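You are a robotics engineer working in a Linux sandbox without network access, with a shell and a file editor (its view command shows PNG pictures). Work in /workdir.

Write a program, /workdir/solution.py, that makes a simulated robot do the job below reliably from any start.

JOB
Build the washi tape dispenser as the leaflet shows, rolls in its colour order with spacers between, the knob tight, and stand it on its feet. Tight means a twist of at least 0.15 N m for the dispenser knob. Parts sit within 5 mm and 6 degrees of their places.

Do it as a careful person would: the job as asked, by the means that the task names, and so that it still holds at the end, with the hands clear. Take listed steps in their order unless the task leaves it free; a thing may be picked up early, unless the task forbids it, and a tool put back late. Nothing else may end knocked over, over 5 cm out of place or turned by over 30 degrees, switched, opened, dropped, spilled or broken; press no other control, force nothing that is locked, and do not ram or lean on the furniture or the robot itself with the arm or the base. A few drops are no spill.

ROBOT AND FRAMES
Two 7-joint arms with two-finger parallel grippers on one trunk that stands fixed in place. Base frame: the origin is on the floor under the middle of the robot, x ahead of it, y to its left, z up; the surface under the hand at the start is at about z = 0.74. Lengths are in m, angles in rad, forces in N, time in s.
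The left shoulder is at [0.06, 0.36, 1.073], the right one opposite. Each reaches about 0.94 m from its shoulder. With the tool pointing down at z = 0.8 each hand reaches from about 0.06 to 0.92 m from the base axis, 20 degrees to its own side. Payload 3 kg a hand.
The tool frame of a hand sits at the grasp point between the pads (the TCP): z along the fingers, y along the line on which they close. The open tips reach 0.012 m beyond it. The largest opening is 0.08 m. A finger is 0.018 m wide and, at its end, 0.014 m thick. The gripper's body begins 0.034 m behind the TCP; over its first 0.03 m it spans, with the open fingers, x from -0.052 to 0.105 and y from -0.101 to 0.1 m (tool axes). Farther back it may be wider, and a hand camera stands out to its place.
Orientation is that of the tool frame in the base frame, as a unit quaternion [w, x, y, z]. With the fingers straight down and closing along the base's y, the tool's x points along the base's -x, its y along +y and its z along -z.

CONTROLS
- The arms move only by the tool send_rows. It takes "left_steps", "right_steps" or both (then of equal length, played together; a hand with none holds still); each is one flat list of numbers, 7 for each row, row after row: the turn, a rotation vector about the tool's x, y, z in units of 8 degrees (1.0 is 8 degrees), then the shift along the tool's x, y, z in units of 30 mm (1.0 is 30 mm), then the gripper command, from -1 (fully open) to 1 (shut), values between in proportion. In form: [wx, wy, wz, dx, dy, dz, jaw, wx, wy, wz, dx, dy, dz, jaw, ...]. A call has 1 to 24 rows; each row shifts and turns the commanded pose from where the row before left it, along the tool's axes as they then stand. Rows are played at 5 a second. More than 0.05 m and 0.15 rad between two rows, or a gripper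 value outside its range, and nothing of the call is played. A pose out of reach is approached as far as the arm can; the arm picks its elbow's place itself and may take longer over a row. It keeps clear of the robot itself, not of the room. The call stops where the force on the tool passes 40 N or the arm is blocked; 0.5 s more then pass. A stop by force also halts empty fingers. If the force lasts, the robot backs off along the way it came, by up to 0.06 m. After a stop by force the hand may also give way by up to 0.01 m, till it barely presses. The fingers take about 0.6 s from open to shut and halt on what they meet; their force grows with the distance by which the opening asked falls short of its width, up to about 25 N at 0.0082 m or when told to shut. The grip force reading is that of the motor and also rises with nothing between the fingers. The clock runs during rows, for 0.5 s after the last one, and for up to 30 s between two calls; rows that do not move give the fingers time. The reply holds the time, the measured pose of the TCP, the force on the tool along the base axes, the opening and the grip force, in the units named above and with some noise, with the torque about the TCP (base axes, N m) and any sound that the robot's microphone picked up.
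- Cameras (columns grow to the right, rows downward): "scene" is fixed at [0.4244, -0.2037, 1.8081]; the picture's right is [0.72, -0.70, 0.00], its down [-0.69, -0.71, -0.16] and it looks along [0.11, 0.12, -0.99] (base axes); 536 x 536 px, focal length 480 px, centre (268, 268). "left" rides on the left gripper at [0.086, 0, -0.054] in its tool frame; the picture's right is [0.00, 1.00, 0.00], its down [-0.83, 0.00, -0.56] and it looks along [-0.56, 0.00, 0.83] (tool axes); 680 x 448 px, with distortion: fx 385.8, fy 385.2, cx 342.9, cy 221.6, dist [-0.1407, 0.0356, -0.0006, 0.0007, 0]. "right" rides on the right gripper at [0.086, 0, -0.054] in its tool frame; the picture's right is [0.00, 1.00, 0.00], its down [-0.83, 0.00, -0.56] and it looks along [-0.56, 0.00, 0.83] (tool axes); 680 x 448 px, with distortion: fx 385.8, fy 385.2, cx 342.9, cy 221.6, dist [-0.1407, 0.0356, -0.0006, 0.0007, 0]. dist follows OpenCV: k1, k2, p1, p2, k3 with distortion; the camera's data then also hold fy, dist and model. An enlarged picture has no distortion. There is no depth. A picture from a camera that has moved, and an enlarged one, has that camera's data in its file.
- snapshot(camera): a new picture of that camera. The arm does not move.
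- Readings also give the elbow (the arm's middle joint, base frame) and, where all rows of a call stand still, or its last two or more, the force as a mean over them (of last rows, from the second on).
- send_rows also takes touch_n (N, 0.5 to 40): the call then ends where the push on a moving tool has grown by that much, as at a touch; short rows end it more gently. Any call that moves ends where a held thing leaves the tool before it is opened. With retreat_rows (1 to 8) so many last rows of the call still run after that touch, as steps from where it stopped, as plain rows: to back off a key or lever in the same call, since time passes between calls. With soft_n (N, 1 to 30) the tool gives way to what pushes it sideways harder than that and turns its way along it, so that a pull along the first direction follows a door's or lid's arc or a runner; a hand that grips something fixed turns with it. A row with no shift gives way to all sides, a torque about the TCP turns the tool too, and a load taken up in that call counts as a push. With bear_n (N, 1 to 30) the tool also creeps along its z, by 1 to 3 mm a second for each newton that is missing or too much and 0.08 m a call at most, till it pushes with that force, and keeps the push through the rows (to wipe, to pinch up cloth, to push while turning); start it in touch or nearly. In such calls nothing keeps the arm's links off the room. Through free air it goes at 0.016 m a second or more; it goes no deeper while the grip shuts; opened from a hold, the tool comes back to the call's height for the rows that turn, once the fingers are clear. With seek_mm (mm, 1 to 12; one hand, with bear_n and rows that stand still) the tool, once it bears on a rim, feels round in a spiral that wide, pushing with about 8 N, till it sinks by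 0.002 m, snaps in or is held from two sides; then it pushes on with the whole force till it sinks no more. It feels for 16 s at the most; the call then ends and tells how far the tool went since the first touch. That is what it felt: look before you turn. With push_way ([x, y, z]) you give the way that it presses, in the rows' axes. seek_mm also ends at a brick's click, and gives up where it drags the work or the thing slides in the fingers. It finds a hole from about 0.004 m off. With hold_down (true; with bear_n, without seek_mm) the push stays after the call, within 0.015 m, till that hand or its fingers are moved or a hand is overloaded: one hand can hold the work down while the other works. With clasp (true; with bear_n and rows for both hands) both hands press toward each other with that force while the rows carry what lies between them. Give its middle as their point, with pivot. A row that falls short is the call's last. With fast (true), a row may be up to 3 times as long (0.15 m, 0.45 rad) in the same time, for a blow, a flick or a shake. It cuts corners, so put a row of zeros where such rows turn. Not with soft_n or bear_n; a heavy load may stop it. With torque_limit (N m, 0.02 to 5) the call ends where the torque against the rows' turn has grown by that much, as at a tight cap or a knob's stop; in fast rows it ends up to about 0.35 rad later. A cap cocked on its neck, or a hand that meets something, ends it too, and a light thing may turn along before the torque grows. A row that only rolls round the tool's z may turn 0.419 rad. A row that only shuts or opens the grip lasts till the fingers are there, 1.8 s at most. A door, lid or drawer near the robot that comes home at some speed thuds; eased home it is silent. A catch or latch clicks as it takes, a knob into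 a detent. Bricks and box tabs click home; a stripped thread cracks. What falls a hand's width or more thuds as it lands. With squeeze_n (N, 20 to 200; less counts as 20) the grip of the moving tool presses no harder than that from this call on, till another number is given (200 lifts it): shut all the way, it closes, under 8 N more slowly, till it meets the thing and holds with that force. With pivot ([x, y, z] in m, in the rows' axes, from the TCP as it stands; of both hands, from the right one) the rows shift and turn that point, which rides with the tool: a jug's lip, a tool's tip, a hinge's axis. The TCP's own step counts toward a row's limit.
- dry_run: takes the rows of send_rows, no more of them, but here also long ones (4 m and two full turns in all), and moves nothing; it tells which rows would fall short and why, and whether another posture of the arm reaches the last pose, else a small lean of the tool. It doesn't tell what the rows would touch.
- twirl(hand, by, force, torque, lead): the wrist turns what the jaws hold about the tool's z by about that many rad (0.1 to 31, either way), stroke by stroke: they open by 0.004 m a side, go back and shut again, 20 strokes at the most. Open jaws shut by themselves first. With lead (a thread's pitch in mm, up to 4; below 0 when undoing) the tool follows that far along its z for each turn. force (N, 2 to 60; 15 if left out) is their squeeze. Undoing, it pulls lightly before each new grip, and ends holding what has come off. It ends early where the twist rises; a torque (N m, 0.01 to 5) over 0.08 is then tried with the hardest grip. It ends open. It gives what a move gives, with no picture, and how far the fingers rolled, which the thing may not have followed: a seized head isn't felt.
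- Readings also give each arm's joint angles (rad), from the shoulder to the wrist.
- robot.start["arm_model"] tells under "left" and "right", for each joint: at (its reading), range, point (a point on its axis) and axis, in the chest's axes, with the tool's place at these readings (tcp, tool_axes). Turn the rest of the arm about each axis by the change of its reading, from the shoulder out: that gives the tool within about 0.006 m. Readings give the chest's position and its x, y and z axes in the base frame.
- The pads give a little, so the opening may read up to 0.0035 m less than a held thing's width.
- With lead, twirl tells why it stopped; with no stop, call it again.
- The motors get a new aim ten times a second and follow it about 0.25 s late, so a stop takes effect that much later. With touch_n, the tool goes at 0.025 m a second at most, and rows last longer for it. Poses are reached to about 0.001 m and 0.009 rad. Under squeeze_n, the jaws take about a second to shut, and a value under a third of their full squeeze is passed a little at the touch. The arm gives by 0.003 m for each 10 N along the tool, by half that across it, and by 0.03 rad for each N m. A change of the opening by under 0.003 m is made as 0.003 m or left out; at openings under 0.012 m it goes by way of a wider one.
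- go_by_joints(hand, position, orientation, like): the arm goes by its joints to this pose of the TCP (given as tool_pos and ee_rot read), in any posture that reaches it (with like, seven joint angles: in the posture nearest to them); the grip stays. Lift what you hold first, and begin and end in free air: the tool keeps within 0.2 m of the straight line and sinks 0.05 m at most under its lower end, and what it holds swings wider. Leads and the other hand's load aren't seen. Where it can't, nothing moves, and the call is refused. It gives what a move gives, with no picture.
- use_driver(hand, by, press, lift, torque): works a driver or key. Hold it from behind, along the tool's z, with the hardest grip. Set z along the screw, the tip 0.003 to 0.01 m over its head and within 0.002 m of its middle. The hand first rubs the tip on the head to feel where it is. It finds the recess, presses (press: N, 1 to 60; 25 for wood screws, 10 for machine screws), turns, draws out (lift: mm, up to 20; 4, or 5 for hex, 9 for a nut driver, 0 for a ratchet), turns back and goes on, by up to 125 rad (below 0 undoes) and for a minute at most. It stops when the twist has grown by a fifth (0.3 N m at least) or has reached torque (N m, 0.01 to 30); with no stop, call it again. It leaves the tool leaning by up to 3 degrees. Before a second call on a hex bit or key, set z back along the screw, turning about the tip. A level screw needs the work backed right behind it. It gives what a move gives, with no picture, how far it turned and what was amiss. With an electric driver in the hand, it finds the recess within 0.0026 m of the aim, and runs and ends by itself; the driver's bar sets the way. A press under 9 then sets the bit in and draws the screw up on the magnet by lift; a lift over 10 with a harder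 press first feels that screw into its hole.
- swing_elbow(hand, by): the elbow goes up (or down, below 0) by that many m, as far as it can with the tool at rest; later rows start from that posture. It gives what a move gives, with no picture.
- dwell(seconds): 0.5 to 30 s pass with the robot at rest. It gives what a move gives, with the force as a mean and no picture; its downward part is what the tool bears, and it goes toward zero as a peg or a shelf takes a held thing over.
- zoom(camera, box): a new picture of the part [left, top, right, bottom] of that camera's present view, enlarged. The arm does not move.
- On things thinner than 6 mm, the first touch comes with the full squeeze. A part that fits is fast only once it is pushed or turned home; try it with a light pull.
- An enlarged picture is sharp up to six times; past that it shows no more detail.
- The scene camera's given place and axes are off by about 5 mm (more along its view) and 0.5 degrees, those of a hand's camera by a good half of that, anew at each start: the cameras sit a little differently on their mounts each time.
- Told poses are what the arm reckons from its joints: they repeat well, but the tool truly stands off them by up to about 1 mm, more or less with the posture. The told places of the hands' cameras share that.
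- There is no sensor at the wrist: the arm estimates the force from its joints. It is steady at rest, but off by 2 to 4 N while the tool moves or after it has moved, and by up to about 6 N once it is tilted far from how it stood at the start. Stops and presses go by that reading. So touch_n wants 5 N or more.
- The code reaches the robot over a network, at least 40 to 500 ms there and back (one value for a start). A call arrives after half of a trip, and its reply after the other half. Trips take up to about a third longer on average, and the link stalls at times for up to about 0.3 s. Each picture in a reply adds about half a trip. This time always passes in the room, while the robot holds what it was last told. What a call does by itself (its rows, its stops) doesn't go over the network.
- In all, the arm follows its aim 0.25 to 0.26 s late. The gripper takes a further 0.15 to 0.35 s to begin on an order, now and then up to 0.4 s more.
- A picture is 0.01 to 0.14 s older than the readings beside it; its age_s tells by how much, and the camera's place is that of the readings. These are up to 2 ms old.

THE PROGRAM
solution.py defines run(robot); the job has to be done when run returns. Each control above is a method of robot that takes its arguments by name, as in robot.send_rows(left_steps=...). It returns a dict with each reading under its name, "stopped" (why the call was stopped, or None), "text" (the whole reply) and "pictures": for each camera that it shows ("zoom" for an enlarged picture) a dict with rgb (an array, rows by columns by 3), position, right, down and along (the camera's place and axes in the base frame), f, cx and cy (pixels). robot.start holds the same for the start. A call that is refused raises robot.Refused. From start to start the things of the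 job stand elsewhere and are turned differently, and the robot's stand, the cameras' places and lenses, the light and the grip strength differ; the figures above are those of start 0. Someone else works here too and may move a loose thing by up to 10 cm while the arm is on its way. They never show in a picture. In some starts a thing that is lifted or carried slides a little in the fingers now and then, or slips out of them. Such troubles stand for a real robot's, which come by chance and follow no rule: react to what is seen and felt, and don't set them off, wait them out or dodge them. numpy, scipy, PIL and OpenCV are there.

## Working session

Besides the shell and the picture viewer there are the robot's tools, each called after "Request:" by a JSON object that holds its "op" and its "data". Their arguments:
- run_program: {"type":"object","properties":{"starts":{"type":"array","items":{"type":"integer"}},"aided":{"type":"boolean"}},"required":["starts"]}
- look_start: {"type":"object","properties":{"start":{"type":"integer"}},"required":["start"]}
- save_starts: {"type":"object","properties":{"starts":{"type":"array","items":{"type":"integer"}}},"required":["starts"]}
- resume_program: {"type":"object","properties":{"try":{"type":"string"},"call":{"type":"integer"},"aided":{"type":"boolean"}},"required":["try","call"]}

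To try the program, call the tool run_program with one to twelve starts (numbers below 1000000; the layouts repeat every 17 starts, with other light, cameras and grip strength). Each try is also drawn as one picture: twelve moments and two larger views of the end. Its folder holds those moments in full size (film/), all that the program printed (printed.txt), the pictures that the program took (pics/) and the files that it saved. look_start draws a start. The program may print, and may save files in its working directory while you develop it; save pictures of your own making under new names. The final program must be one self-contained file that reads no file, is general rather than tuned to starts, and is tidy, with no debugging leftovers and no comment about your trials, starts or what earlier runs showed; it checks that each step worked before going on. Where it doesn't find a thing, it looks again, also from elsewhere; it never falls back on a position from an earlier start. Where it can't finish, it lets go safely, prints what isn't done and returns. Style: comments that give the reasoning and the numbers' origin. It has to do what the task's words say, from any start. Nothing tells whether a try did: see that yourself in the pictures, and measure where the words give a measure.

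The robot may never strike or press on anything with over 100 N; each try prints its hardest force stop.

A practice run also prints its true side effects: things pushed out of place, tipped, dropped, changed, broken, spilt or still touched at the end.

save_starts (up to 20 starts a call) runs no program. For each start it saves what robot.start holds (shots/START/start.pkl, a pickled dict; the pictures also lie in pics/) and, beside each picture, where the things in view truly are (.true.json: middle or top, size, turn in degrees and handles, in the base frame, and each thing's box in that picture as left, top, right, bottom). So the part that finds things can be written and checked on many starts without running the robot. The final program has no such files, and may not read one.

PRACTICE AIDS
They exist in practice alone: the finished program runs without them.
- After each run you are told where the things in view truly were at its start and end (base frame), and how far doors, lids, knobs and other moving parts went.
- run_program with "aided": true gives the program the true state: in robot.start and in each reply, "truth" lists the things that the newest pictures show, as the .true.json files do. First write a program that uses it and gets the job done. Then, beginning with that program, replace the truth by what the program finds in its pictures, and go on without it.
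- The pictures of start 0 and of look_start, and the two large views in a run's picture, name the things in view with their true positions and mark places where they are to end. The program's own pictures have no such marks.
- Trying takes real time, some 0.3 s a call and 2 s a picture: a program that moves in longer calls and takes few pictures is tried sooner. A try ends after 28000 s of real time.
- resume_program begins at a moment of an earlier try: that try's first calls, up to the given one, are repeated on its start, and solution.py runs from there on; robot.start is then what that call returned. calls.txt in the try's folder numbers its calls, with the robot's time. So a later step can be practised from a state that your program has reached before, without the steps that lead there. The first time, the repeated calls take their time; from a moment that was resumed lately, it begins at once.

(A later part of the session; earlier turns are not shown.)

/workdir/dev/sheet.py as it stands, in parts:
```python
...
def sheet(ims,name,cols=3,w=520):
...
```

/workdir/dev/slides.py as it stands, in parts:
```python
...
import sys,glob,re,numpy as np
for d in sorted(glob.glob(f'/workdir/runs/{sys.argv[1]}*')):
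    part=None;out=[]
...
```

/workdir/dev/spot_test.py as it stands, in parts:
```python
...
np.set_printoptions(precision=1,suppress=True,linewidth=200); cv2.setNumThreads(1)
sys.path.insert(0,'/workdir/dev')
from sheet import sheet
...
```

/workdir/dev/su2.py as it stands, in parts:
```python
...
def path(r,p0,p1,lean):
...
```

Request:
{"op": "run_program", "data": {"starts": [101,102,103,104,105,106,107,108,109,110,111,112]}}

```text
start 101: the program ran to its end; ended at 615 s after 354 calls; force stops 0; side effects: none; picture: runs/023_start101/film.png
truly, at the start (base frame, m): dispenser axle middle [0.712, 0.131, 0.808], turned -6.0 degrees; pink washi roll middle [0.657, 0.368, 0.751], turned -83.0 degrees; spacer disc middle [0.566, -0.082, 0.753], turned -91.0 degrees; orange washi roll middle [0.568, 0.437, 0.751], turned -83.0 degrees; spacer disc middle [0.565, -0.162, 0.753], turned -91.0 degrees; yellow washi roll middle [0.667, 0.288, 0.751], turned -83.0 degrees; spacer disc middle [0.563, -0.242, 0.753], turned -91.0 degrees; green washi roll middle [0.588, 0.278, 0.751], turned -83.0 degrees; spacer disc middle [0.646, -0.083, 0.753], turned -91.0 degrees; blue washi roll middle [0.647, 0.447, 0.751], turned -83.0 degrees; spacer disc middle [0.645, -0.163, 0.753], turned -91.0 degrees; purple washi roll middle [0.578, 0.357, 0.751], turned -83.0 degrees; tape rail middle [0.732, 0.427, 0.809], turned -83.0 degrees; dispenser side middle [0.727, -0.16, 0.756], turned 179.0 degrees; dispenser knob middle [0.744, 0.333, 0.753], turned -83.0 degrees; green spacer tray middle [0.647, -0.163, 0.746], turned -91.0 degrees
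truly, at the end (base frame, m): dispenser axle middle [0.604, 0.107, 0.768], turned -116.0 degrees; pink washi roll middle [0.653, 0.126, 0.769], turned 126.0 degrees; spacer disc middle [0.645, 0.121, 0.769], turned -55.0 degrees; orange washi roll middle [0.638, 0.116, 0.769], turned -55.0 degrees; spacer disc middle [0.616, 0.1, 0.769], turned -55.0 degrees; yellow washi roll middle [0.623, 0.105, 0.77], turned -56.0 degrees; spacer disc middle [0.587, 0.079, 0.77], turned -55.0 degrees; green washi roll middle [0.609, 0.095, 0.77], turned -56.0 degrees; spacer disc middle [0.631, 0.11, 0.769], turned -55.0 degrees; blue washi roll middle [0.594, 0.084, 0.77], turned -55.0 degrees; spacer disc middle [0.601, 0.09, 0.77], turned -55.0 degrees; tape rail middle [0.59, 0.135, 0.762], turned -58.0 degrees; dispenser side middle [0.561, 0.076, 0.769], turned 134.0 degrees; dispenser knob middle [0.557, 0.058, 0.77], turned 126.0 degrees; green spacer tray middle [0.647, -0.163, 0.746], turned -91.0 degrees; grey tape tray middle [0.659, 0.368, 0.757], turned -83.0 degrees
[0 t=0] wall 18:44:18
[354 t=615] end wall 19:21:12

start 102: the program ran to its end; ended at 649 s after 352 calls; force stops 0; side effects: none; picture: runs/023_start102/film.png
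truly, at the start (base frame, m): dispenser axle middle [0.788, -0.09, 0.808], turned -53.0 degrees; pink washi roll middle [0.731, 0.186, 0.751], turned -95.0 degrees; spacer disc middle [0.613, -0.286, 0.753], turned -90.0 degrees; orange washi roll middle [0.659, 0.273, 0.751], turned -95.0 degrees; spacer disc middle [0.612, -0.366, 0.753], turned -90.0 degrees; yellow washi roll middle [0.724, 0.107, 0.751], turned -95.0 degrees; spacer disc middle [0.612, -0.446, 0.753], turned -90.0 degrees; green washi roll middle [0.645, 0.114, 0.751], turned -95.0 degrees; spacer disc middle [0.693, -0.286, 0.753], turned -90.0 degrees; blue washi roll middle [0.738, 0.266, 0.751], turned -95.0 degrees; spacer disc middle [0.692, -0.366, 0.753], turned -90.0 degrees; purple washi roll middle [0.652, 0.193, 0.751], turned -95.0 degrees; tape rail middle [0.817, 0.229, 0.809], turned -95.0 degrees; dispenser side middle [0.774, -0.362, 0.756], turned 180.0 degrees; dispenser knob middle [0.809, 0.134, 0.753], turned -95.0 degrees; grey tape tray middle [0.733, 0.186, 0.757], turned -95.0 degrees
truly, at the end (base frame, m): dispenser axle middle [0.657, -0.073, 0.768], turned 93.0 degrees; pink washi roll middle [0.71, -0.064, 0.77], turned 113.0 degrees; spacer disc middle [0.685, -0.075, 0.77], turned -66.0 degrees; orange washi roll middle [0.693, -0.072, 0.77], turned -64.0 degrees; spacer disc middle [0.652, -0.09, 0.769], turned -66.0 degrees; yellow washi roll middle [0.677, -0.079, 0.77], turned -64.0 degrees; green washi roll middle [0.66, -0.086, 0.769], turned -61.0 degrees; spacer disc middle [0.701, -0.068, 0.77], turned -65.0 degrees; blue washi roll middle [0.644, -0.093, 0.769], turned -52.0 degrees; spacer disc middle [0.669, -0.083, 0.769], turned -66.0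 degrees; purple washi roll middle [0.627, -0.101, 0.769], turned 111.0 degrees; tape rail middle [0.65, -0.042, 0.762], turned -62.0 degrees; dispenser side middle [0.609, -0.095, 0.768], turned 13.0 degrees; dispenser knob middle [0.602, -0.112, 0.769], turned 112.0 degrees; green spacer tray middle [0.694, -0.367, 0.746], turned -90.0 degrees; grey tape tray middle [0.733, 0.186, 0.757], turned -95.0 degrees
[0 t=0] wall 18:43:02
[352 t=649] end wall 19:21:11

start 103: the program ran to its end; ended at 592 s after 352 calls; force stops 0; side effects: none; picture: runs/023_start103/film.png
truly, at the start (base frame, m): dispenser axle middle [0.556, 0.09, 0.808], turned 51.0 degrees; pink washi roll middle [0.586, 0.367, 0.751], turned -85.0 degrees; spacer disc middle [0.529, -0.088, 0.753], turned -96.0 degrees; orange washi roll middle [0.499, 0.44, 0.751], turned -85.0 degrees; spacer disc middle [0.521, -0.167, 0.753], turned -96.0 degrees; yellow washi roll middle [0.593, 0.288, 0.751], turned -85.0 degrees; spacer disc middle [0.513, -0.247, 0.753], turned -96.0 degrees; green washi roll middle [0.514, 0.28, 0.751], turned -85.0 degrees; spacer disc middle [0.609, -0.096, 0.753], turned -96.0 degrees; blue washi roll middle [0.579, 0.447, 0.751], turned -85.0 degrees; spacer disc middle [0.601, -0.175, 0.753], turned -96.0 degrees; purple washi roll middle [0.506, 0.36, 0.751], turned -85.0 degrees; tape rail middle [0.663, 0.425, 0.809], turned -85.0 degrees; dispenser side middle [0.683, -0.179, 0.756], turned 174.0 degrees; dispenser knob middle [0.672, 0.33, 0.753], turned -85.0 degrees; grey tape tray middle [0.588, 0.368, 0.757], turned -85.0 degrees
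truly, at the end (base frame, m): dispenser axle middle [0.575, 0.105, 0.768], turned -130.0 degrees; pink washi roll middle [0.624, 0.123, 0.769], turned 125.0 degrees; spacer disc middle [0.617, 0.118, 0.769], turned -57.0 degrees; orange washi roll middle [0.609, 0.113, 0.769], turned 125.0 degrees; spacer disc middle [0.587, 0.098, 0.77], turned -56.0 degrees; yellow washi roll middle [0.594, 0.103, 0.769], turned -57.0 degrees; spacer disc middle [0.557, 0.078, 0.77], turned -56.0 degrees; green washi roll middle [0.579, 0.093, 0.769], turned -57.0 degrees; spacer disc middle [0.602, 0.108, 0.77], turned -57.0 degrees; blue washi roll middle [0.564, 0.083, 0.77], turned -58.0 degrees; spacer disc middle [0.572, 0.088, 0.77], turned -56.0 degrees; purple washi roll middle [0.549, 0.073, 0.77], turned 125.0 degrees; tape rail middle [0.561, 0.134, 0.762], turned -59.0 degrees; dispenser side middle [0.53, 0.076, 0.769], turned 145.0 degrees; dispenser knob middle [0.527, 0.058, 0.771], turned 124.0 degrees; grey tape tray middle [0.588, 0.368, 0.757], turned -85.0 degrees
[0 t=0] wall 18:42:07
[74 t=123] Trying again to fit the orange roll: the fingers did not get hold of the part.
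[352 t=592] end wall 19:20:21

start 104: the program ran to its end; ended at 686 s after 360 calls; force stops 0; side effects: none; picture: runs/023_start104/film.png
truly, at the start (base frame, m): dispenser axle middle [0.572, -0.013, 0.808], turned 11.0 degrees; pink washi roll middle [0.606, 0.262, 0.751], turned -85.0 degrees; spacer disc middle [0.536, -0.197, 0.753], turned -88.0 degrees; orange washi roll middle [0.52, 0.335, 0.751], turned -85.0 degrees; spacer disc middle [0.539, -0.277, 0.753], turned -88.0 degrees; yellow washi roll middle [0.613, 0.182, 0.751], turned -85.0 degrees; spacer disc middle [0.542, -0.357, 0.753], turned -88.0 degrees; green washi roll middle [0.534, 0.175, 0.751], turned -85.0 degrees; spacer disc middle [0.616, -0.195, 0.753], turned -88.0 degrees; blue washi roll middle [0.6, 0.342, 0.751], turned -85.0 degrees; spacer disc middle [0.619, -0.275, 0.753], turned -88.0 degrees; purple washi roll middle [0.527, 0.255, 0.751], turned -85.0 degrees; tape rail middle [0.684, 0.319, 0.809], turned -85.0 degrees; dispenser side middle [0.701, -0.267, 0.756], turned -178.0 degrees; dispenser knob middle [0.692, 0.224, 0.753], turned -85.0 degrees; grey tape tray middle [0.608, 0.262, 0.757], turned -85.0 degrees
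truly, at the end (base frame, m): dispenser axle middle [0.605, 0.006, 0.769], turned -141.0 degrees; pink washi roll middle [0.656, 0.02, 0.769], turned 121.0 degrees; spacer disc middle [0.648, 0.016, 0.77], turned -61.0 degrees; orange washi roll middle [0.641, 0.012, 0.77], turned -63.0 degrees; spacer disc middle [0.617, -0.002, 0.77], turned -61.0 degrees; yellow washi roll middle [0.625, 0.003, 0.77], turned -62.0 degrees; spacer disc middle [0.586, -0.02, 0.77], turned -60.0 degrees; green washi roll middle [0.609, -0.006, 0.77], turned -62.0 degrees; spacer disc middle [0.633, 0.007, 0.77], turned -61.0 degrees; blue washi roll middle [0.593, -0.015, 0.77], turned -64.0 degrees; spacer disc middle [0.601, -0.011, 0.77], turned -61.0 degrees; purple washi roll middle [0.578, -0.024, 0.77], turned 123.0 degrees; tape rail middle [0.595, 0.036, 0.762], turned -65.0 degrees; dispenser side middle [0.559, -0.02, 0.769], turned 138.0 degrees; dispenser knob middle [0.554, -0.037, 0.771], turned 121.0 degrees; grey tape tray middle [0.608, 0.262, 0.757], turned -85.0 degrees
[0 t=0] wall 18:44:15
[360 t=686] end wall 19:28:56

start 105: the program ran to its end; ended at 632 s after 346 calls; force stops 0; side effects: none; picture: runs/023_start105/film.png
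truly, at the start (base frame, m): dispenser axle middle [0.724, 0.018, 0.808], turned -32.0 degrees; pink washi roll middle [0.698, 0.225, 0.751], turned -90.0 degrees; spacer disc middle [0.634, -0.233, 0.753], turned -94.0 degrees; orange washi roll middle [0.618, 0.305, 0.751], turned -90.0 degrees; spacer disc middle [0.629, -0.313, 0.753], turned -94.0 degrees; yellow washi roll middle [0.698, 0.145, 0.751], turned -90.0 degrees; spacer disc middle [0.624, -0.392, 0.753], turned -94.0 degrees; green washi roll middle [0.618, 0.145, 0.751], turned -90.0 degrees; spacer disc middle [0.714, -0.238, 0.753], turned -94.0 degrees; blue washi roll middle [0.698, 0.305, 0.751], turned -90.0 degrees; spacer disc middle [0.709, -0.318, 0.753], turned -94.0 degrees; purple washi roll middle [0.618, 0.225, 0.751], turned -90.0 degrees; tape rail middle [0.78, 0.275, 0.809], turned -90.0 degrees; dispenser side middle [0.791, -0.319, 0.756], turned 176.0 degrees; dispenser knob middle [0.78, 0.18, 0.753], turned -90.0 degrees; green spacer tray middle [0.711, -0.318, 0.746], turned -94.0 degrees
truly, at the end (base frame, m): dispenser axle middle [0.647, -0.036, 0.768], turned 6.0 degrees; pink washi roll middle [0.699, -0.025, 0.769], turned 116.0 degrees; spacer disc middle [0.691, -0.029, 0.769], turned -64.0 degrees; orange washi roll middle [0.683, -0.033, 0.769], turned -62.0 degrees; spacer disc middle [0.659, -0.045, 0.769], turned -64.0 degrees; yellow washi roll middle [0.667, -0.041, 0.769], turned -63.0 degrees; green washi roll middle [0.651, -0.049, 0.769], turned -63.0 degrees; spacer disc middle [0.675, -0.037, 0.769], turned -63.0 degrees; tape rail middle [0.639, -0.006, 0.761], turned -65.0 degrees; dispenser side middle [0.6, -0.06, 0.768], turned 68.0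 degrees; dispenser knob middle [0.594, -0.077, 0.769], turned 115.0 degrees; grey tape tray middle [0.7, 0.225, 0.757], turned -90.0 degrees; green spacer tray middle [0.711, -0.318, 0.746], turned -94.0 degrees
[0 t=0] wall 18:42:07
[346 t=632] end wall 19:22:01

start 106: the program ran to its end; ended at 633 s after 352 calls; force stops 0; side effects: none; picture: runs/023_start106/film.png
truly, at the start (base frame, m): dispenser axle middle [0.747, 0.001, 0.808], turned -6.0 degrees; pink washi roll middle [0.709, 0.261, 0.751], turned -108.0 degrees; spacer disc middle [0.634, -0.18, 0.753], turned -91.0 degrees; orange washi roll middle [0.657, 0.362, 0.751], turned -108.0 degrees; spacer disc middle [0.633, -0.26, 0.753], turned -91.0 degrees; yellow washi roll middle [0.684, 0.185, 0.751], turned -108.0 degrees; spacer disc middle [0.632, -0.34, 0.753], turned -91.0 degrees; green washi roll middle [0.608, 0.21, 0.751], turned -108.0 degrees; spacer disc middle [0.714, -0.181, 0.753], turned -91.0 degrees; blue washi roll middle [0.733, 0.337, 0.751], turned -108.0 degrees; spacer disc middle [0.713, -0.261, 0.753], turned -91.0 degrees; purple washi roll middle [0.632, 0.286, 0.751], turned -108.0 degrees; tape rail middle [0.802, 0.284, 0.809], turned -108.0 degrees; dispenser side middle [0.795, -0.257, 0.756], turned 179.0 degrees; dispenser knob middle [0.773, 0.193, 0.753], turned -108.0 degrees; green spacer tray middle [0.715, -0.261, 0.746], turned -91.0 degrees
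truly, at the end (base frame, m): dispenser axle middle [0.673, 0.009, 0.768], turned 122.0 degrees; pink washi roll middle [0.724, 0.024, 0.769], turned 120.0 degrees; spacer disc middle [0.716, 0.02, 0.769], turned -60.0 degrees; orange washi roll middle [0.708, 0.015, 0.769], turned 120.0 degrees; spacer disc middle [0.685, 0.002, 0.769], turned -60.0 degrees; yellow washi roll middle [0.693, 0.006, 0.769], turned 120.0 degrees; spacer disc middle [0.654, -0.017, 0.769], turned -60.0 degrees; green washi roll middle [0.677, -0.003, 0.769], turned 120.0 degrees; spacer disc middle [0.7, 0.011, 0.769], turned -60.0 degrees; blue washi roll middle [0.661, -0.012, 0.769], turned -60.0 degrees; spacer disc middle [0.669, -0.008, 0.769], turned -60.0 degrees; purple washi roll middle [0.646, -0.021, 0.769], turned 120.0 degrees; tape rail middle [0.662, 0.039, 0.761], turned 115.0 degrees; dispenser side middle [0.628, -0.018, 0.768], turned -63.0 degrees; dispenser knob middle [0.622, -0.035, 0.77], turned 120.0 degrees; green spacer tray middle [0.715, -0.261, 0.746], turned -91.0 degrees
[0 t=0] wall 18:43:08
[352 t=633] end wall 19:22:23

start 107: the program ran to its end; ended at 646 s after 373 calls; force stops 0; side effects: none; picture: runs/023_start107/film.png
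truly, at the start (base frame, m): dispenser axle middle [0.863, -0.094, 0.808], turned 25.0 degrees; pink washi roll middle [0.766, 0.222, 0.751], turned -95.0 degrees; spacer disc middle [0.707, -0.24, 0.753], turned -90.0 degrees; orange washi roll middle [0.692, 0.308, 0.751], turned -95.0 degrees; spacer disc middle [0.707, -0.32, 0.753], turned -90.0 degrees; yellow washi roll middle [0.76, 0.143, 0.751], turned -95.0 degrees; spacer disc middle [0.708, -0.4, 0.753], turned -90.0 degrees; green washi roll middle [0.68, 0.149, 0.751], turned -95.0 degrees; spacer disc middle [0.787, -0.24, 0.753], turned -90.0 degrees; blue washi roll middle [0.772, 0.302, 0.751], turned -95.0 degrees; spacer disc middle [0.787, -0.32, 0.753], turned -90.0 degrees; purple washi roll middle [0.686, 0.229, 0.751], turned -95.0 degrees; tape rail middle [0.852, 0.266, 0.809], turned -95.0 degrees; dispenser side middle [0.869, -0.314, 0.756], turned -180.0 degrees; dispenser knob middle [0.844, 0.171, 0.753], turned -95.0 degrees; green spacer tray middle [0.789, -0.32, 0.746], turned -90.0 degrees
truly, at the end (base frame, m): dispenser axle middle [0.72, -0.039, 0.768], turned -137.0 degrees; pink washi roll middle [0.771, -0.024, 0.769], turned 121.0 degrees; spacer disc middle [0.763, -0.029, 0.769], turned -61.0 degrees; orange washi roll middle [0.755, -0.033, 0.77], turned -62.0 degrees; spacer disc middle [0.732, -0.046, 0.77], turned -61.0 degrees; yellow washi roll middle [0.74, -0.042, 0.77], turned -62.0 degrees; spacer disc middle [0.7, -0.064, 0.77], turned -60.0 degrees; green washi roll middle [0.724, -0.051, 0.77], turned -64.0 degrees; spacer disc middle [0.747, -0.038, 0.77], turned -61.0 degrees; blue washi roll middle [0.708, -0.06, 0.77], turned -62.0 degrees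; spacer disc middle [0.716, -0.055, 0.77], turned -61.0 degrees; purple washi roll middle [0.693, -0.069, 0.77], turned 121.0 degrees; tape rail middle [0.709, -0.009, 0.762], turned -64.0 degrees; dispenser side middle [0.674, -0.065, 0.769], turned 138.0 degrees; dispenser knob middle [0.669, -0.082, 0.771], turned 121.0 degrees; green spacer tray middle [0.765, -0.32, 0.746], turned -90.0 degrees
[0 t=0] wall 18:42:07
[48 t=88] Trying again to set the axle between the trays: the axle is not yet in its place.
[373 t=646] end wall 19:22:55

start 108: the program ran to its end; ended at 590 s after 341 calls; force stops 0; side effects: none; picture: runs/023_start108/film.png
truly, at the start (base frame, m): dispenser axle middle [0.612, -0.158, 0.808], turned 50.0 degrees; pink washi roll middle [0.6, 0.15, 0.751], turned -91.0 degrees; spacer disc middle [0.524, -0.291, 0.753], turned -89.0 degrees; orange washi roll middle [0.522, 0.232, 0.751], turned -91.0 degrees; spacer disc middle [0.526, -0.371, 0.753], turned -89.0 degrees; yellow washi roll middle [0.598, 0.07, 0.751], turned -91.0 degrees; spacer disc middle [0.528, -0.451, 0.753], turned -89.0 degrees; green washi roll middle [0.518, 0.072, 0.751], turned -91.0 degrees; spacer disc middle [0.604, -0.289, 0.753], turned -89.0 degrees; blue washi roll middle [0.602, 0.23, 0.751], turned -91.0 degrees; spacer disc middle [0.606, -0.369, 0.753], turned -89.0 degrees; purple washi roll middle [0.52, 0.152, 0.751], turned -91.0 degrees; tape rail middle [0.683, 0.198, 0.809], turned -91.0 degrees; dispenser side middle [0.688, -0.363, 0.756], turned -179.0 degrees; dispenser knob middle [0.681, 0.103, 0.753], turned -91.0 degrees; green spacer tray middle [0.608, -0.369, 0.746], turned -89.0 degrees
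truly, at the end (base frame, m): dispenser axle middle [0.598, -0.098, 0.768], turned -147.0 degrees; pink washi roll middle [0.651, -0.093, 0.769], turned 110.0 degrees; spacer disc middle [0.625, -0.102, 0.769], turned -71.0 degrees; orange washi roll middle [0.634, -0.099, 0.769], turned -72.0 degrees; spacer disc middle [0.591, -0.114, 0.77], turned -71.0 degrees; yellow washi roll middle [0.617, -0.105, 0.77], turned -72.0 degrees; spacer disc middle [0.574, -0.12, 0.77], turned -70.0 degrees; green washi roll middle [0.6, -0.111, 0.77], turned -72.0 degrees; spacer disc middle [0.643, -0.096, 0.769], turned -71.0 degrees; blue washi roll middle [0.583, -0.117, 0.77], turned -73.0 degrees; spacer disc middle [0.608, -0.108, 0.77], turned -71.0 degrees; purple washi roll middle [0.566, -0.123, 0.77], turned -83.0 degrees; tape rail middle [0.593, -0.067, 0.762], turned -73.0 degrees; dispenser side middle [0.548, -0.115, 0.769], turned 131.0 degrees; dispenser knob middle [0.54, -0.132, 0.771], turned 111.0 degrees; grey tape tray middle [0.602, 0.15, 0.757], turned -91.0 degrees
[0 t=0] wall 18:42:07
[341 t=590] end wall 19:19:14

start 109: the program ran to its end; ended at 613 s after 349 calls; force stops 0; side effects: none; picture: runs/023_start109/film.png
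truly, at the start (base frame, m): dispenser axle middle [0.72, 0.031, 0.808], turned 158.0 degrees; pink washi roll middle [0.704, 0.26, 0.751], turned -84.0 degrees; spacer disc middle [0.606, -0.187, 0.753], turned -90.0 degrees; orange washi roll middle [0.617, 0.331, 0.751], turned -84.0 degrees; spacer disc middle [0.606, -0.267, 0.753], turned -90.0 degrees; yellow washi roll middle [0.713, 0.181, 0.751], turned -84.0 degrees; spacer disc middle [0.606, -0.347, 0.753], turned -90.0 degrees; green washi roll middle [0.633, 0.172, 0.751], turned -84.0 degrees; spacer disc middle [0.686, -0.187, 0.753], turned -90.0 degrees; blue washi roll middle [0.696, 0.34, 0.751], turned -84.0 degrees; spacer disc middle [0.686, -0.267, 0.753], turned -90.0 degrees; purple washi roll middle [0.625, 0.252, 0.751], turned -84.0 degrees; tape rail middle [0.781, 0.318, 0.809], turned -84.0 degrees; dispenser side middle [0.768, -0.262, 0.756], turned -180.0 degrees; dispenser knob middle [0.791, 0.224, 0.753], turned -84.0 degrees; green spacer tray middle [0.688, -0.267, 0.746], turned -90.0 degrees
truly, at the end (base frame, m): dispenser axle middle [0.67, 0.008, 0.768], turned -36.0 degrees; pink washi roll middle [0.72, 0.024, 0.769], turned 121.0 degrees; spacer disc middle [0.697, 0.01, 0.769], turned -59.0 degrees; orange washi roll middle [0.705, 0.015, 0.769], turned -59.0 degrees; spacer disc middle [0.666, -0.009, 0.769], turned -59.0 degrees; yellow washi roll middle [0.689, 0.005, 0.769], turned -59.0 degrees; green washi roll middle [0.674, -0.004, 0.769], turned -59.0 degrees; spacer disc middle [0.712, 0.019, 0.769], turned -59.0 degrees; spacer disc middle [0.682, 0.001, 0.769], turned -59.0 degrees; purple washi roll middle [0.643, -0.023, 0.769], turned 121.0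 degrees; tape rail middle [0.658, 0.038, 0.761], turned -60.0 degrees; dispenser side middle [0.624, -0.019, 0.768], turned 106.0 degrees; dispenser knob middle [0.62, -0.037, 0.77], turned 121.0 degrees; green spacer tray middle [0.688, -0.267, 0.746], turned -90.0 degrees; grey tape tray middle [0.706, 0.26, 0.757], turned -84.0 degrees
[0 t=0] wall 18:44:01
[349 t=613] end wall 19:23:00

start 110: the program ran to its end; ended at 613 s after 354 calls; force stops 0; side effects: none; picture: runs/023_start110/film.png
truly, at the start (base frame, m): dispenser axle middle [0.776, -0.058, 0.808], turned -32.0 degrees; pink washi roll middle [0.707, 0.215, 0.751], turned -92.0 degrees; spacer disc middle [0.617, -0.231, 0.753], turned -97.0 degrees; orange washi roll middle [0.63, 0.297, 0.751], turned -92.0 degrees; spacer disc middle [0.608, -0.31, 0.753], turned -97.0 degrees; yellow washi roll middle [0.705, 0.135, 0.751], turned -92.0 degrees; spacer disc middle [0.599, -0.39, 0.753], turned -97.0 degrees; green washi roll middle [0.625, 0.137, 0.751], turned -92.0 degrees; spacer disc middle [0.697, -0.24, 0.753], turned -97.0 degrees; blue washi roll middle [0.71, 0.295, 0.751], turned -92.0 degrees; spacer disc middle [0.687, -0.32, 0.753], turned -97.0 degrees; purple washi roll middle [0.627, 0.217, 0.751], turned -92.0 degrees; tape rail middle [0.791, 0.262, 0.809], turned -92.0 degrees; dispenser side middle [0.769, -0.325, 0.756], turned 173.0 degrees; dispenser knob middle [0.788, 0.167, 0.753], turned -92.0 degrees; green spacer tray middle [0.689, -0.32, 0.746], turned -97.0 degrees
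truly, at the end (base frame, m): dispenser axle middle [0.64, -0.039, 0.768], turned -138.0 degrees; pink washi roll middle [0.692, -0.027, 0.769], turned 117.0 degrees; spacer disc middle [0.684, -0.031, 0.769], turned -64.0 degrees; orange washi roll middle [0.676, -0.035, 0.769], turned -65.0 degrees; spacer disc middle [0.652, -0.047, 0.77], turned -64.0 degrees; yellow washi roll middle [0.66, -0.043, 0.77], turned -66.0 degrees; spacer disc middle [0.619, -0.063, 0.77], turned -64.0 degrees; green washi roll middle [0.644, -0.051, 0.77], turned -65.0 degrees; spacer disc middle [0.668, -0.039, 0.77], turned -64.0 degrees; blue washi roll middle [0.627, -0.059, 0.77], turned -65.0 degrees; spacer disc middle [0.635, -0.055, 0.77], turned -64.0 degrees; purple washi roll middle [0.611, -0.067, 0.77], turned 117.0 degrees; tape rail middle [0.632, -0.008, 0.762], turned -66.0 degrees; dispenser side middle [0.593, -0.062, 0.769], turned 134.0 degrees; dispenser knob middle [0.586, -0.079, 0.771], turned 117.0 degrees; green spacer tray middle [0.689, -0.32, 0.746], turned -97.0 degrees
[0 t=0] wall 18:43:09
[354 t=613] end wall 19:21:20

start 111: the program ran to its end; ended at 594 s after 349 calls; force stops 0; side effects: none; picture: runs/023_start111/film.png
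truly, at the start (base frame, m): dispenser axle middle [0.703, -0.059, 0.808], turned 26.0 degrees; pink washi roll middle [0.717, 0.283, 0.751], turned -96.0 degrees; spacer disc middle [0.612, -0.198, 0.753], turned -91.0 degrees; orange washi roll middle [0.645, 0.371, 0.751], turned -96.0 degrees; spacer disc middle [0.61, -0.278, 0.753], turned -91.0 degrees; yellow washi roll middle [0.709, 0.204, 0.751], turned -96.0 degrees; spacer disc middle [0.608, -0.358, 0.753], turned -91.0 degrees; green washi roll middle [0.629, 0.212, 0.751], turned -96.0 degrees; spacer disc middle [0.692, -0.199, 0.753], turned -91.0 degrees; blue washi roll middle [0.725, 0.363, 0.751], turned -96.0 degrees; spacer disc middle [0.69, -0.279, 0.753], turned -91.0 degrees; purple washi roll middle [0.637, 0.291, 0.751], turned -96.0 degrees; tape rail middle [0.804, 0.325, 0.809], turned -96.0 degrees; dispenser side middle [0.772, -0.276, 0.756], turned 179.0 degrees; dispenser knob middle [0.794, 0.23, 0.753], turned -96.0 degrees; green spacer tray middle [0.692, -0.279, 0.746], turned -91.0 degrees
truly, at the end (base frame, m): dispenser axle middle [0.676, 0.011, 0.768], turned 114.0 degrees; pink washi roll middle [0.727, 0.026, 0.769], turned 120.0 degrees; spacer disc middle [0.704, 0.013, 0.769], turned -60.0 degrees; orange washi roll middle [0.711, 0.017, 0.769], turned 120.0 degrees; yellow washi roll middle [0.696, 0.008, 0.77], turned -60.0 degrees; spacer disc middle [0.719, 0.022, 0.77], turned -60.0 degrees; spacer disc middle [0.688, 0.004, 0.77], turned -60.0 degrees; tape rail middle [0.665, 0.041, 0.761], turned -58.0 degrees; dispenser side middle [0.631, -0.015, 0.768], turned -39.0 degrees; dispenser knob middle [0.625, -0.033, 0.77], turned 120.0 degrees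; green spacer tray middle [0.692, -0.279, 0.746], turned -91.0 degrees; grey tape tray middle [0.719, 0.283, 0.757], turned -96.0 degrees
[0 t=0] wall 18:44:18
[349 t=594] end wall 19:21:44

start 112: the program ran to its end; ended at 750 s after 355 calls; force stops 0; side effects: none; picture: runs/023_start112/film.png
truly, at the start (base frame, m): dispenser axle middle [0.808, -0.005, 0.808], turned 63.0 degrees; pink washi roll middle [0.752, 0.255, 0.751], turned -93.0 degrees; spacer disc middle [0.652, -0.196, 0.753], turned -90.0 degrees; orange washi roll middle [0.676, 0.339, 0.751], turned -93.0 degrees; spacer disc middle [0.652, -0.276, 0.753], turned -90.0 degrees; yellow washi roll middle [0.747, 0.175, 0.751], turned -93.0 degrees; spacer disc middle [0.652, -0.356, 0.753], turned -90.0 degrees; green washi roll middle [0.667, 0.179, 0.751], turned -93.0 degrees; spacer disc middle [0.732, -0.196, 0.753], turned -90.0 degrees; blue washi roll middle [0.756, 0.335, 0.751], turned -93.0 degrees; spacer disc middle [0.732, -0.276, 0.753], turned -90.0 degrees; purple washi roll middle [0.672, 0.259, 0.751], turned -93.0 degrees; tape rail middle [0.836, 0.3, 0.809], turned -93.0 degrees; dispenser side middle [0.814, -0.272, 0.756], turned 180.0 degrees; dispenser knob middle [0.831, 0.205, 0.753], turned -93.0 degrees; grey tape tray middle [0.754, 0.255, 0.757], turned -93.0 degrees
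truly, at the end (base frame, m): dispenser axle middle [0.687, 0.0, 0.768], turned 6.0 degrees; pink washi roll middle [0.738, 0.015, 0.769], turned 120.0 degrees; spacer disc middle [0.714, 0.001, 0.769], turned -59.0 degrees; orange washi roll middle [0.722, 0.005, 0.769], turned 120.0 degrees; spacer disc middle [0.683, -0.017, 0.769], turned -60.0 degrees; yellow washi roll middle [0.706, -0.004, 0.769], turned -57.0 degrees; spacer disc middle [0.668, -0.026, 0.769], turned -60.0 degrees; green washi roll middle [0.691, -0.013, 0.769], turned -59.0 degrees; spacer disc middle [0.73, 0.01, 0.769], turned -59.0 degrees; blue washi roll middle [0.675, -0.022, 0.769], turned 120.0 degrees; spacer disc middle [0.699, -0.008, 0.769], turned -60.0 degrees; purple washi roll middle [0.66, -0.031, 0.769], turned 120.0 degrees; tape rail middle [0.676, 0.029, 0.761], turned -60.0 degrees; dispenser side middle [0.641, -0.028, 0.768], turned 28.0 degrees; dispenser knob middle [0.636, -0.045, 0.769], turned 120.0 degrees; green spacer tray middle [0.734, -0.276, 0.746], turned -90.0 degrees
[0 t=0] wall 18:43:12
[355 t=749] end wall 19:25:50
```

```bash
cd /workdir; cat dev/sheet.py; ls runs/023_start105 runs/023_start105/film; ls runs/023_start105/pics | tail -4; for s in 101 102 103 104 105 106 107 108 109 110 111 112; do echo "== $s"; grep -E "stroke|is_standing" runs/023_start$s/log.txt | sed -E 's/.*stroke //; s/np.float64//g; s/q7.*//' | python -c "
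import sys,re
o=[]
for l in sys.stdin:
    n=re.findall(r'-?\d+\.?\d*',l)
    o.append(l.strip()[-20:] if 'is_st' in l else f'{float(n[2])*57.3:.0f}d/{float(n[3]):.0f}N')
print(' '.join(o))"; done
```

```text
import cv2,numpy as np
def sheet(ims,name,cols=3,w=520):
    h=int(w*448/680)
    out=[]
    for m in ims:
        s=min(w/m.shape[1],h/m.shape[0]);t=cv2.resize(m,None,fx=s,fy=s,interpolation=cv2.INTER_AREA)
        c=np.zeros((h,w,3),np.uint8);c[:t.shape[0],:t.shape[1]]=t[:h,:w];out.append(c)
    while len(out)%cols: out.append(np.zeros((h,w,3),np.uint8))
    cv2.imwrite('/workdir/view/'+name+'.png',np.vstack([np.hstack(out[i:i+cols]) for i in range(0,len(out),cols)])[...,::-1])
runs/023_start105:
calls.txt
film
film.png
log.txt
pics
printed.txt
rec.pkl
solution.py

runs/023_start105/film:
00_0s.png
01_27s.png
02_63s.png
03_91s.png
04_121s.png
05_152s.png
06_204s.png
07_255s.png
08_317s.png
09_393s.png
10_518s.png
11_632s.png
379_left.json
379_left.png
391_right.json
391_right.png
== 101
57d/0N 1d/9N -86d/0N 3d/12N -46d/-2N 8d/11N 120d/0N 3d/9N -6d/1N 5d/10N 97d/-1N 5d/10N 138d/-2N 7d/10N 115d/-3N 51d/8N 46d/3N 16d/18N ved [ 0.9  0.2 -0.3] 09] is_standing True
== 102
40d/0N 1d/11N -92d/1N 0d/11N 0d/-0N 0d/11N -46d/0N 1d/9N -63d/0N 2d/10N 29d/-0N 4d/8N 57d/1N 5d/9N -40d/-3N 66d/11N 11d/2N 21d/17N ved [ 0.4  1.  -0.1] 85] is_standing True
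== 103
86d/1N 0d/14N 17d/-0N 0d/14N -126d/0N 1d/14N -223d/1N 1d/15N -160d/1N 1d/12N -172d/1N 1d/12N -252d/1N 0d/9N -120d/1N 77d/10N -149d/-2N 19d/17N ved [-0.4  0.4 -0.5] 90] is_standing True
== 104
-69d/-7N 2d/10N -275d/3N 6d/9N -92d/1N 2d/9N -23d/0N 4d/9N 115d/-1N 2d/10N 46d/-1N 10d/10N 0d/-0N 5d/10N 189d/5N 31d/12N 97d/-1N 17d/13N 103d/3N 28d/13N -29d/-1N 25d/19N ved [ 0.7  2.7 -0.2] 76] is_standing True
== 105
-34d/2N 2d/10N 23d/1N 0d/12N -69d/1N 3d/10N -6d/-0N 1d/11N -11d/-2N 4d/8N 74d/2N 2d/10N 132d/0N 8d/10N 160d/0N 61d/10N 453d/-0N 20d/16N ved [ 0.2 -0.3 -0.3] 90] is_standing True
== 106
63d/-3N 2d/9N -57d/-0N 3d/11N -92d/-0N 4d/8N 212d/-0N 2d/9N 149d/1N 4d/10N 149d/-0N 8d/9N 292d/-1N 4d/9N 120d/-1N 58d/5N 201d/-0N 16d/20N ved [-0.2  0.7 -0.1] 51] is_standing True
== 107
-29d/-0N 1d/10N 126d/1N 3d/11N 178d/1N 13d/6N 143d/1N 11d/7N 229d/1N 21d/8N 143d/0N 13d/9N 178d/1N 11d/8N 281d/0N 17d/8N 481d/5N 94d/10N 109d/1N 15d/14N ved [ 0.6  0.6 -0.6] 45] is_standing True
== 108
-103d/3N 3d/12N -74d/2N 1d/10N -74d/2N 3d/10N -69d/3N 2d/7N -52d/3N 3d/9N 103d/4N 6d/8N 63d/3N 15d/11N 34d/2N 48d/10N -183d/-1N 17d/18N ved [ 1.9  1.8 -2.1] 23] is_standing True
== 109
-109d/1N 1d/10N -166d/2N 1d/10N -160d/3N 1d/9N -166d/2N 1d/11N -172d/1N 0d/10N -172d/2N 1d/10N -126d/1N 1d/8N -252d/2N 73d/7N -23d/-5N 19d/21N ved [-1.9  1.6 -0.9] 36] is_standing True
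== 110
-109d/1N 1d/10N -46d/1N 1d/10N -149d/-1N 0d/10N -109d/0N 1d/10N -74d/1N 1d/11N 74d/-1N 1d/9N 46d/-0N 2d/9N -149d/-2N 74d/9N -138d/-0N 20d/15N ved [-0.5 -0.9 -0.6] 86] is_standing True
== 111
-0d/0N 1d/10N -40d/0N 2d/9N 11d/0N 2d/7N -11d/0N 6d/9N -97d/0N 2d/8N 11d/-2N 5d/8N 241d/5N 4d/8N 52d/-0N 57d/8N 264d/-1N 16d/20N ved [ 0.8  0.5 -0.5] 42] is_standing True
== 112
-57d/1N 1d/8N 143d/1N 3d/5N 103d/1N 3d/9N 178d/2N 10d/6N 281d/1N 6d/9N 189d/0N 6d/8N 189d/2N 4d/9N 315d/0N 48d/8N 6d/1N 22d/18N ved [ 0.1 -1.  -0.4] 54] is_standing True
```

View /workdir/runs/023_start111/film.png

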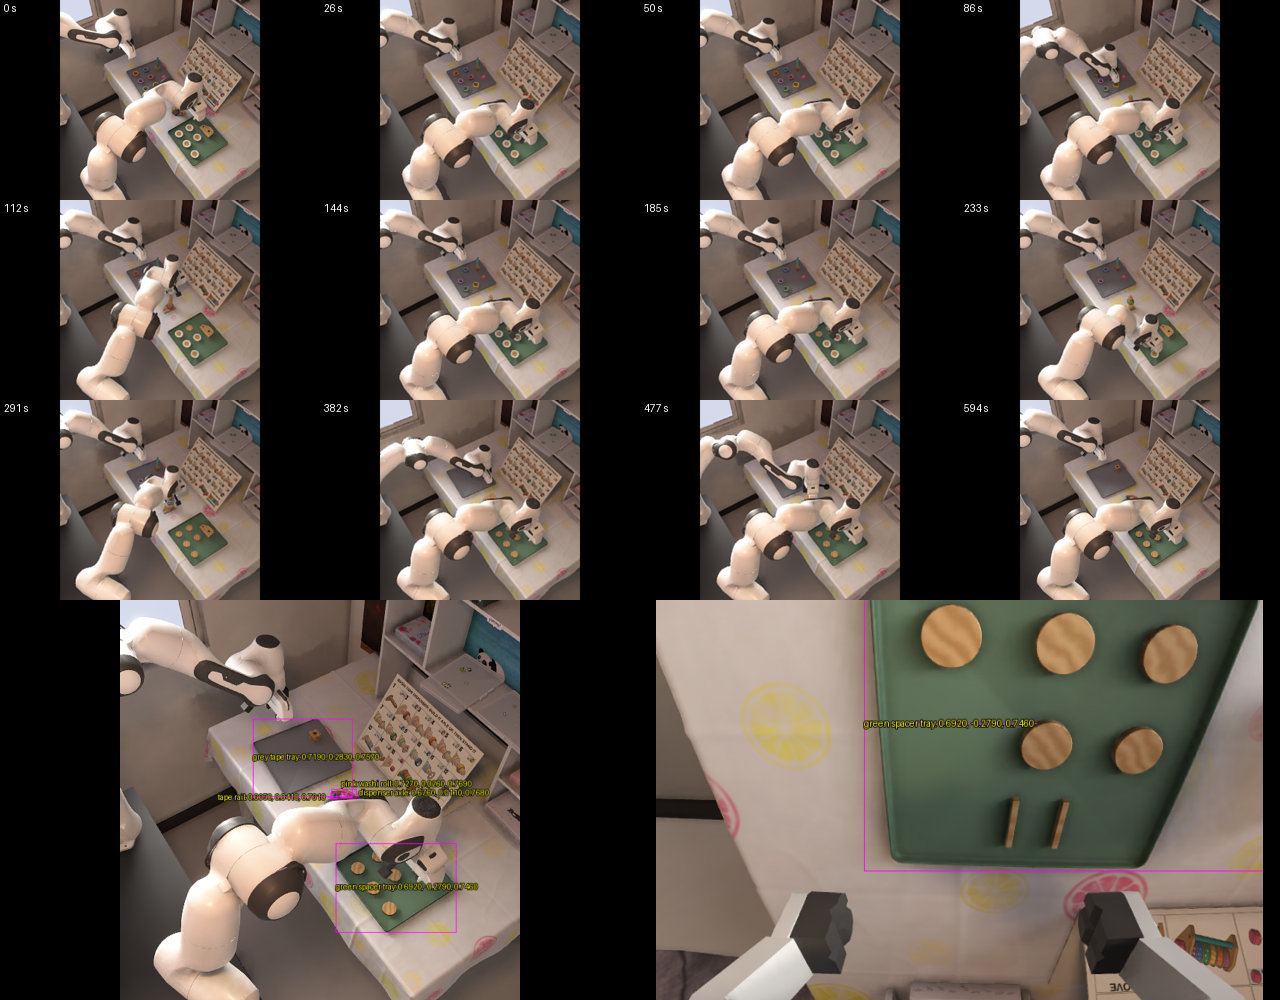

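```bash
cd /workdir; cat > dev/ends.py <<'E'
"""dev: ends.py PREFIX : the last picture of each run, cropped to the middle -> view/ends.png"""
import sys,glob,cv2,numpy as np
sys.path.insert(0,'/workdir/dev')
from sheet import sheet
ims=[]
for run in sorted(glob.glob(f'/workdir/runs/{sys.argv[1]}*')):
    f=sorted(glob.glob(run+'/pics/*.png'))[-1]
    im=cv2.imread(f)[...,::-1][110:330,175:510]
    im=cv2.resize(im,None,fx=2,fy=2,interpolation=cv2.INTER_CUBIC)
    cv2.putText(im,run.split('start')[-1],(5,35),0,1.2,(0,0,255),2); ims.append(im)
sheet(ims,'ends',4,400)
E
python dev/ends.py 023; ls runs/023_start105/pics | sort | tail -3
```

```text
379_left.png
391_right.json
391_right.png
```

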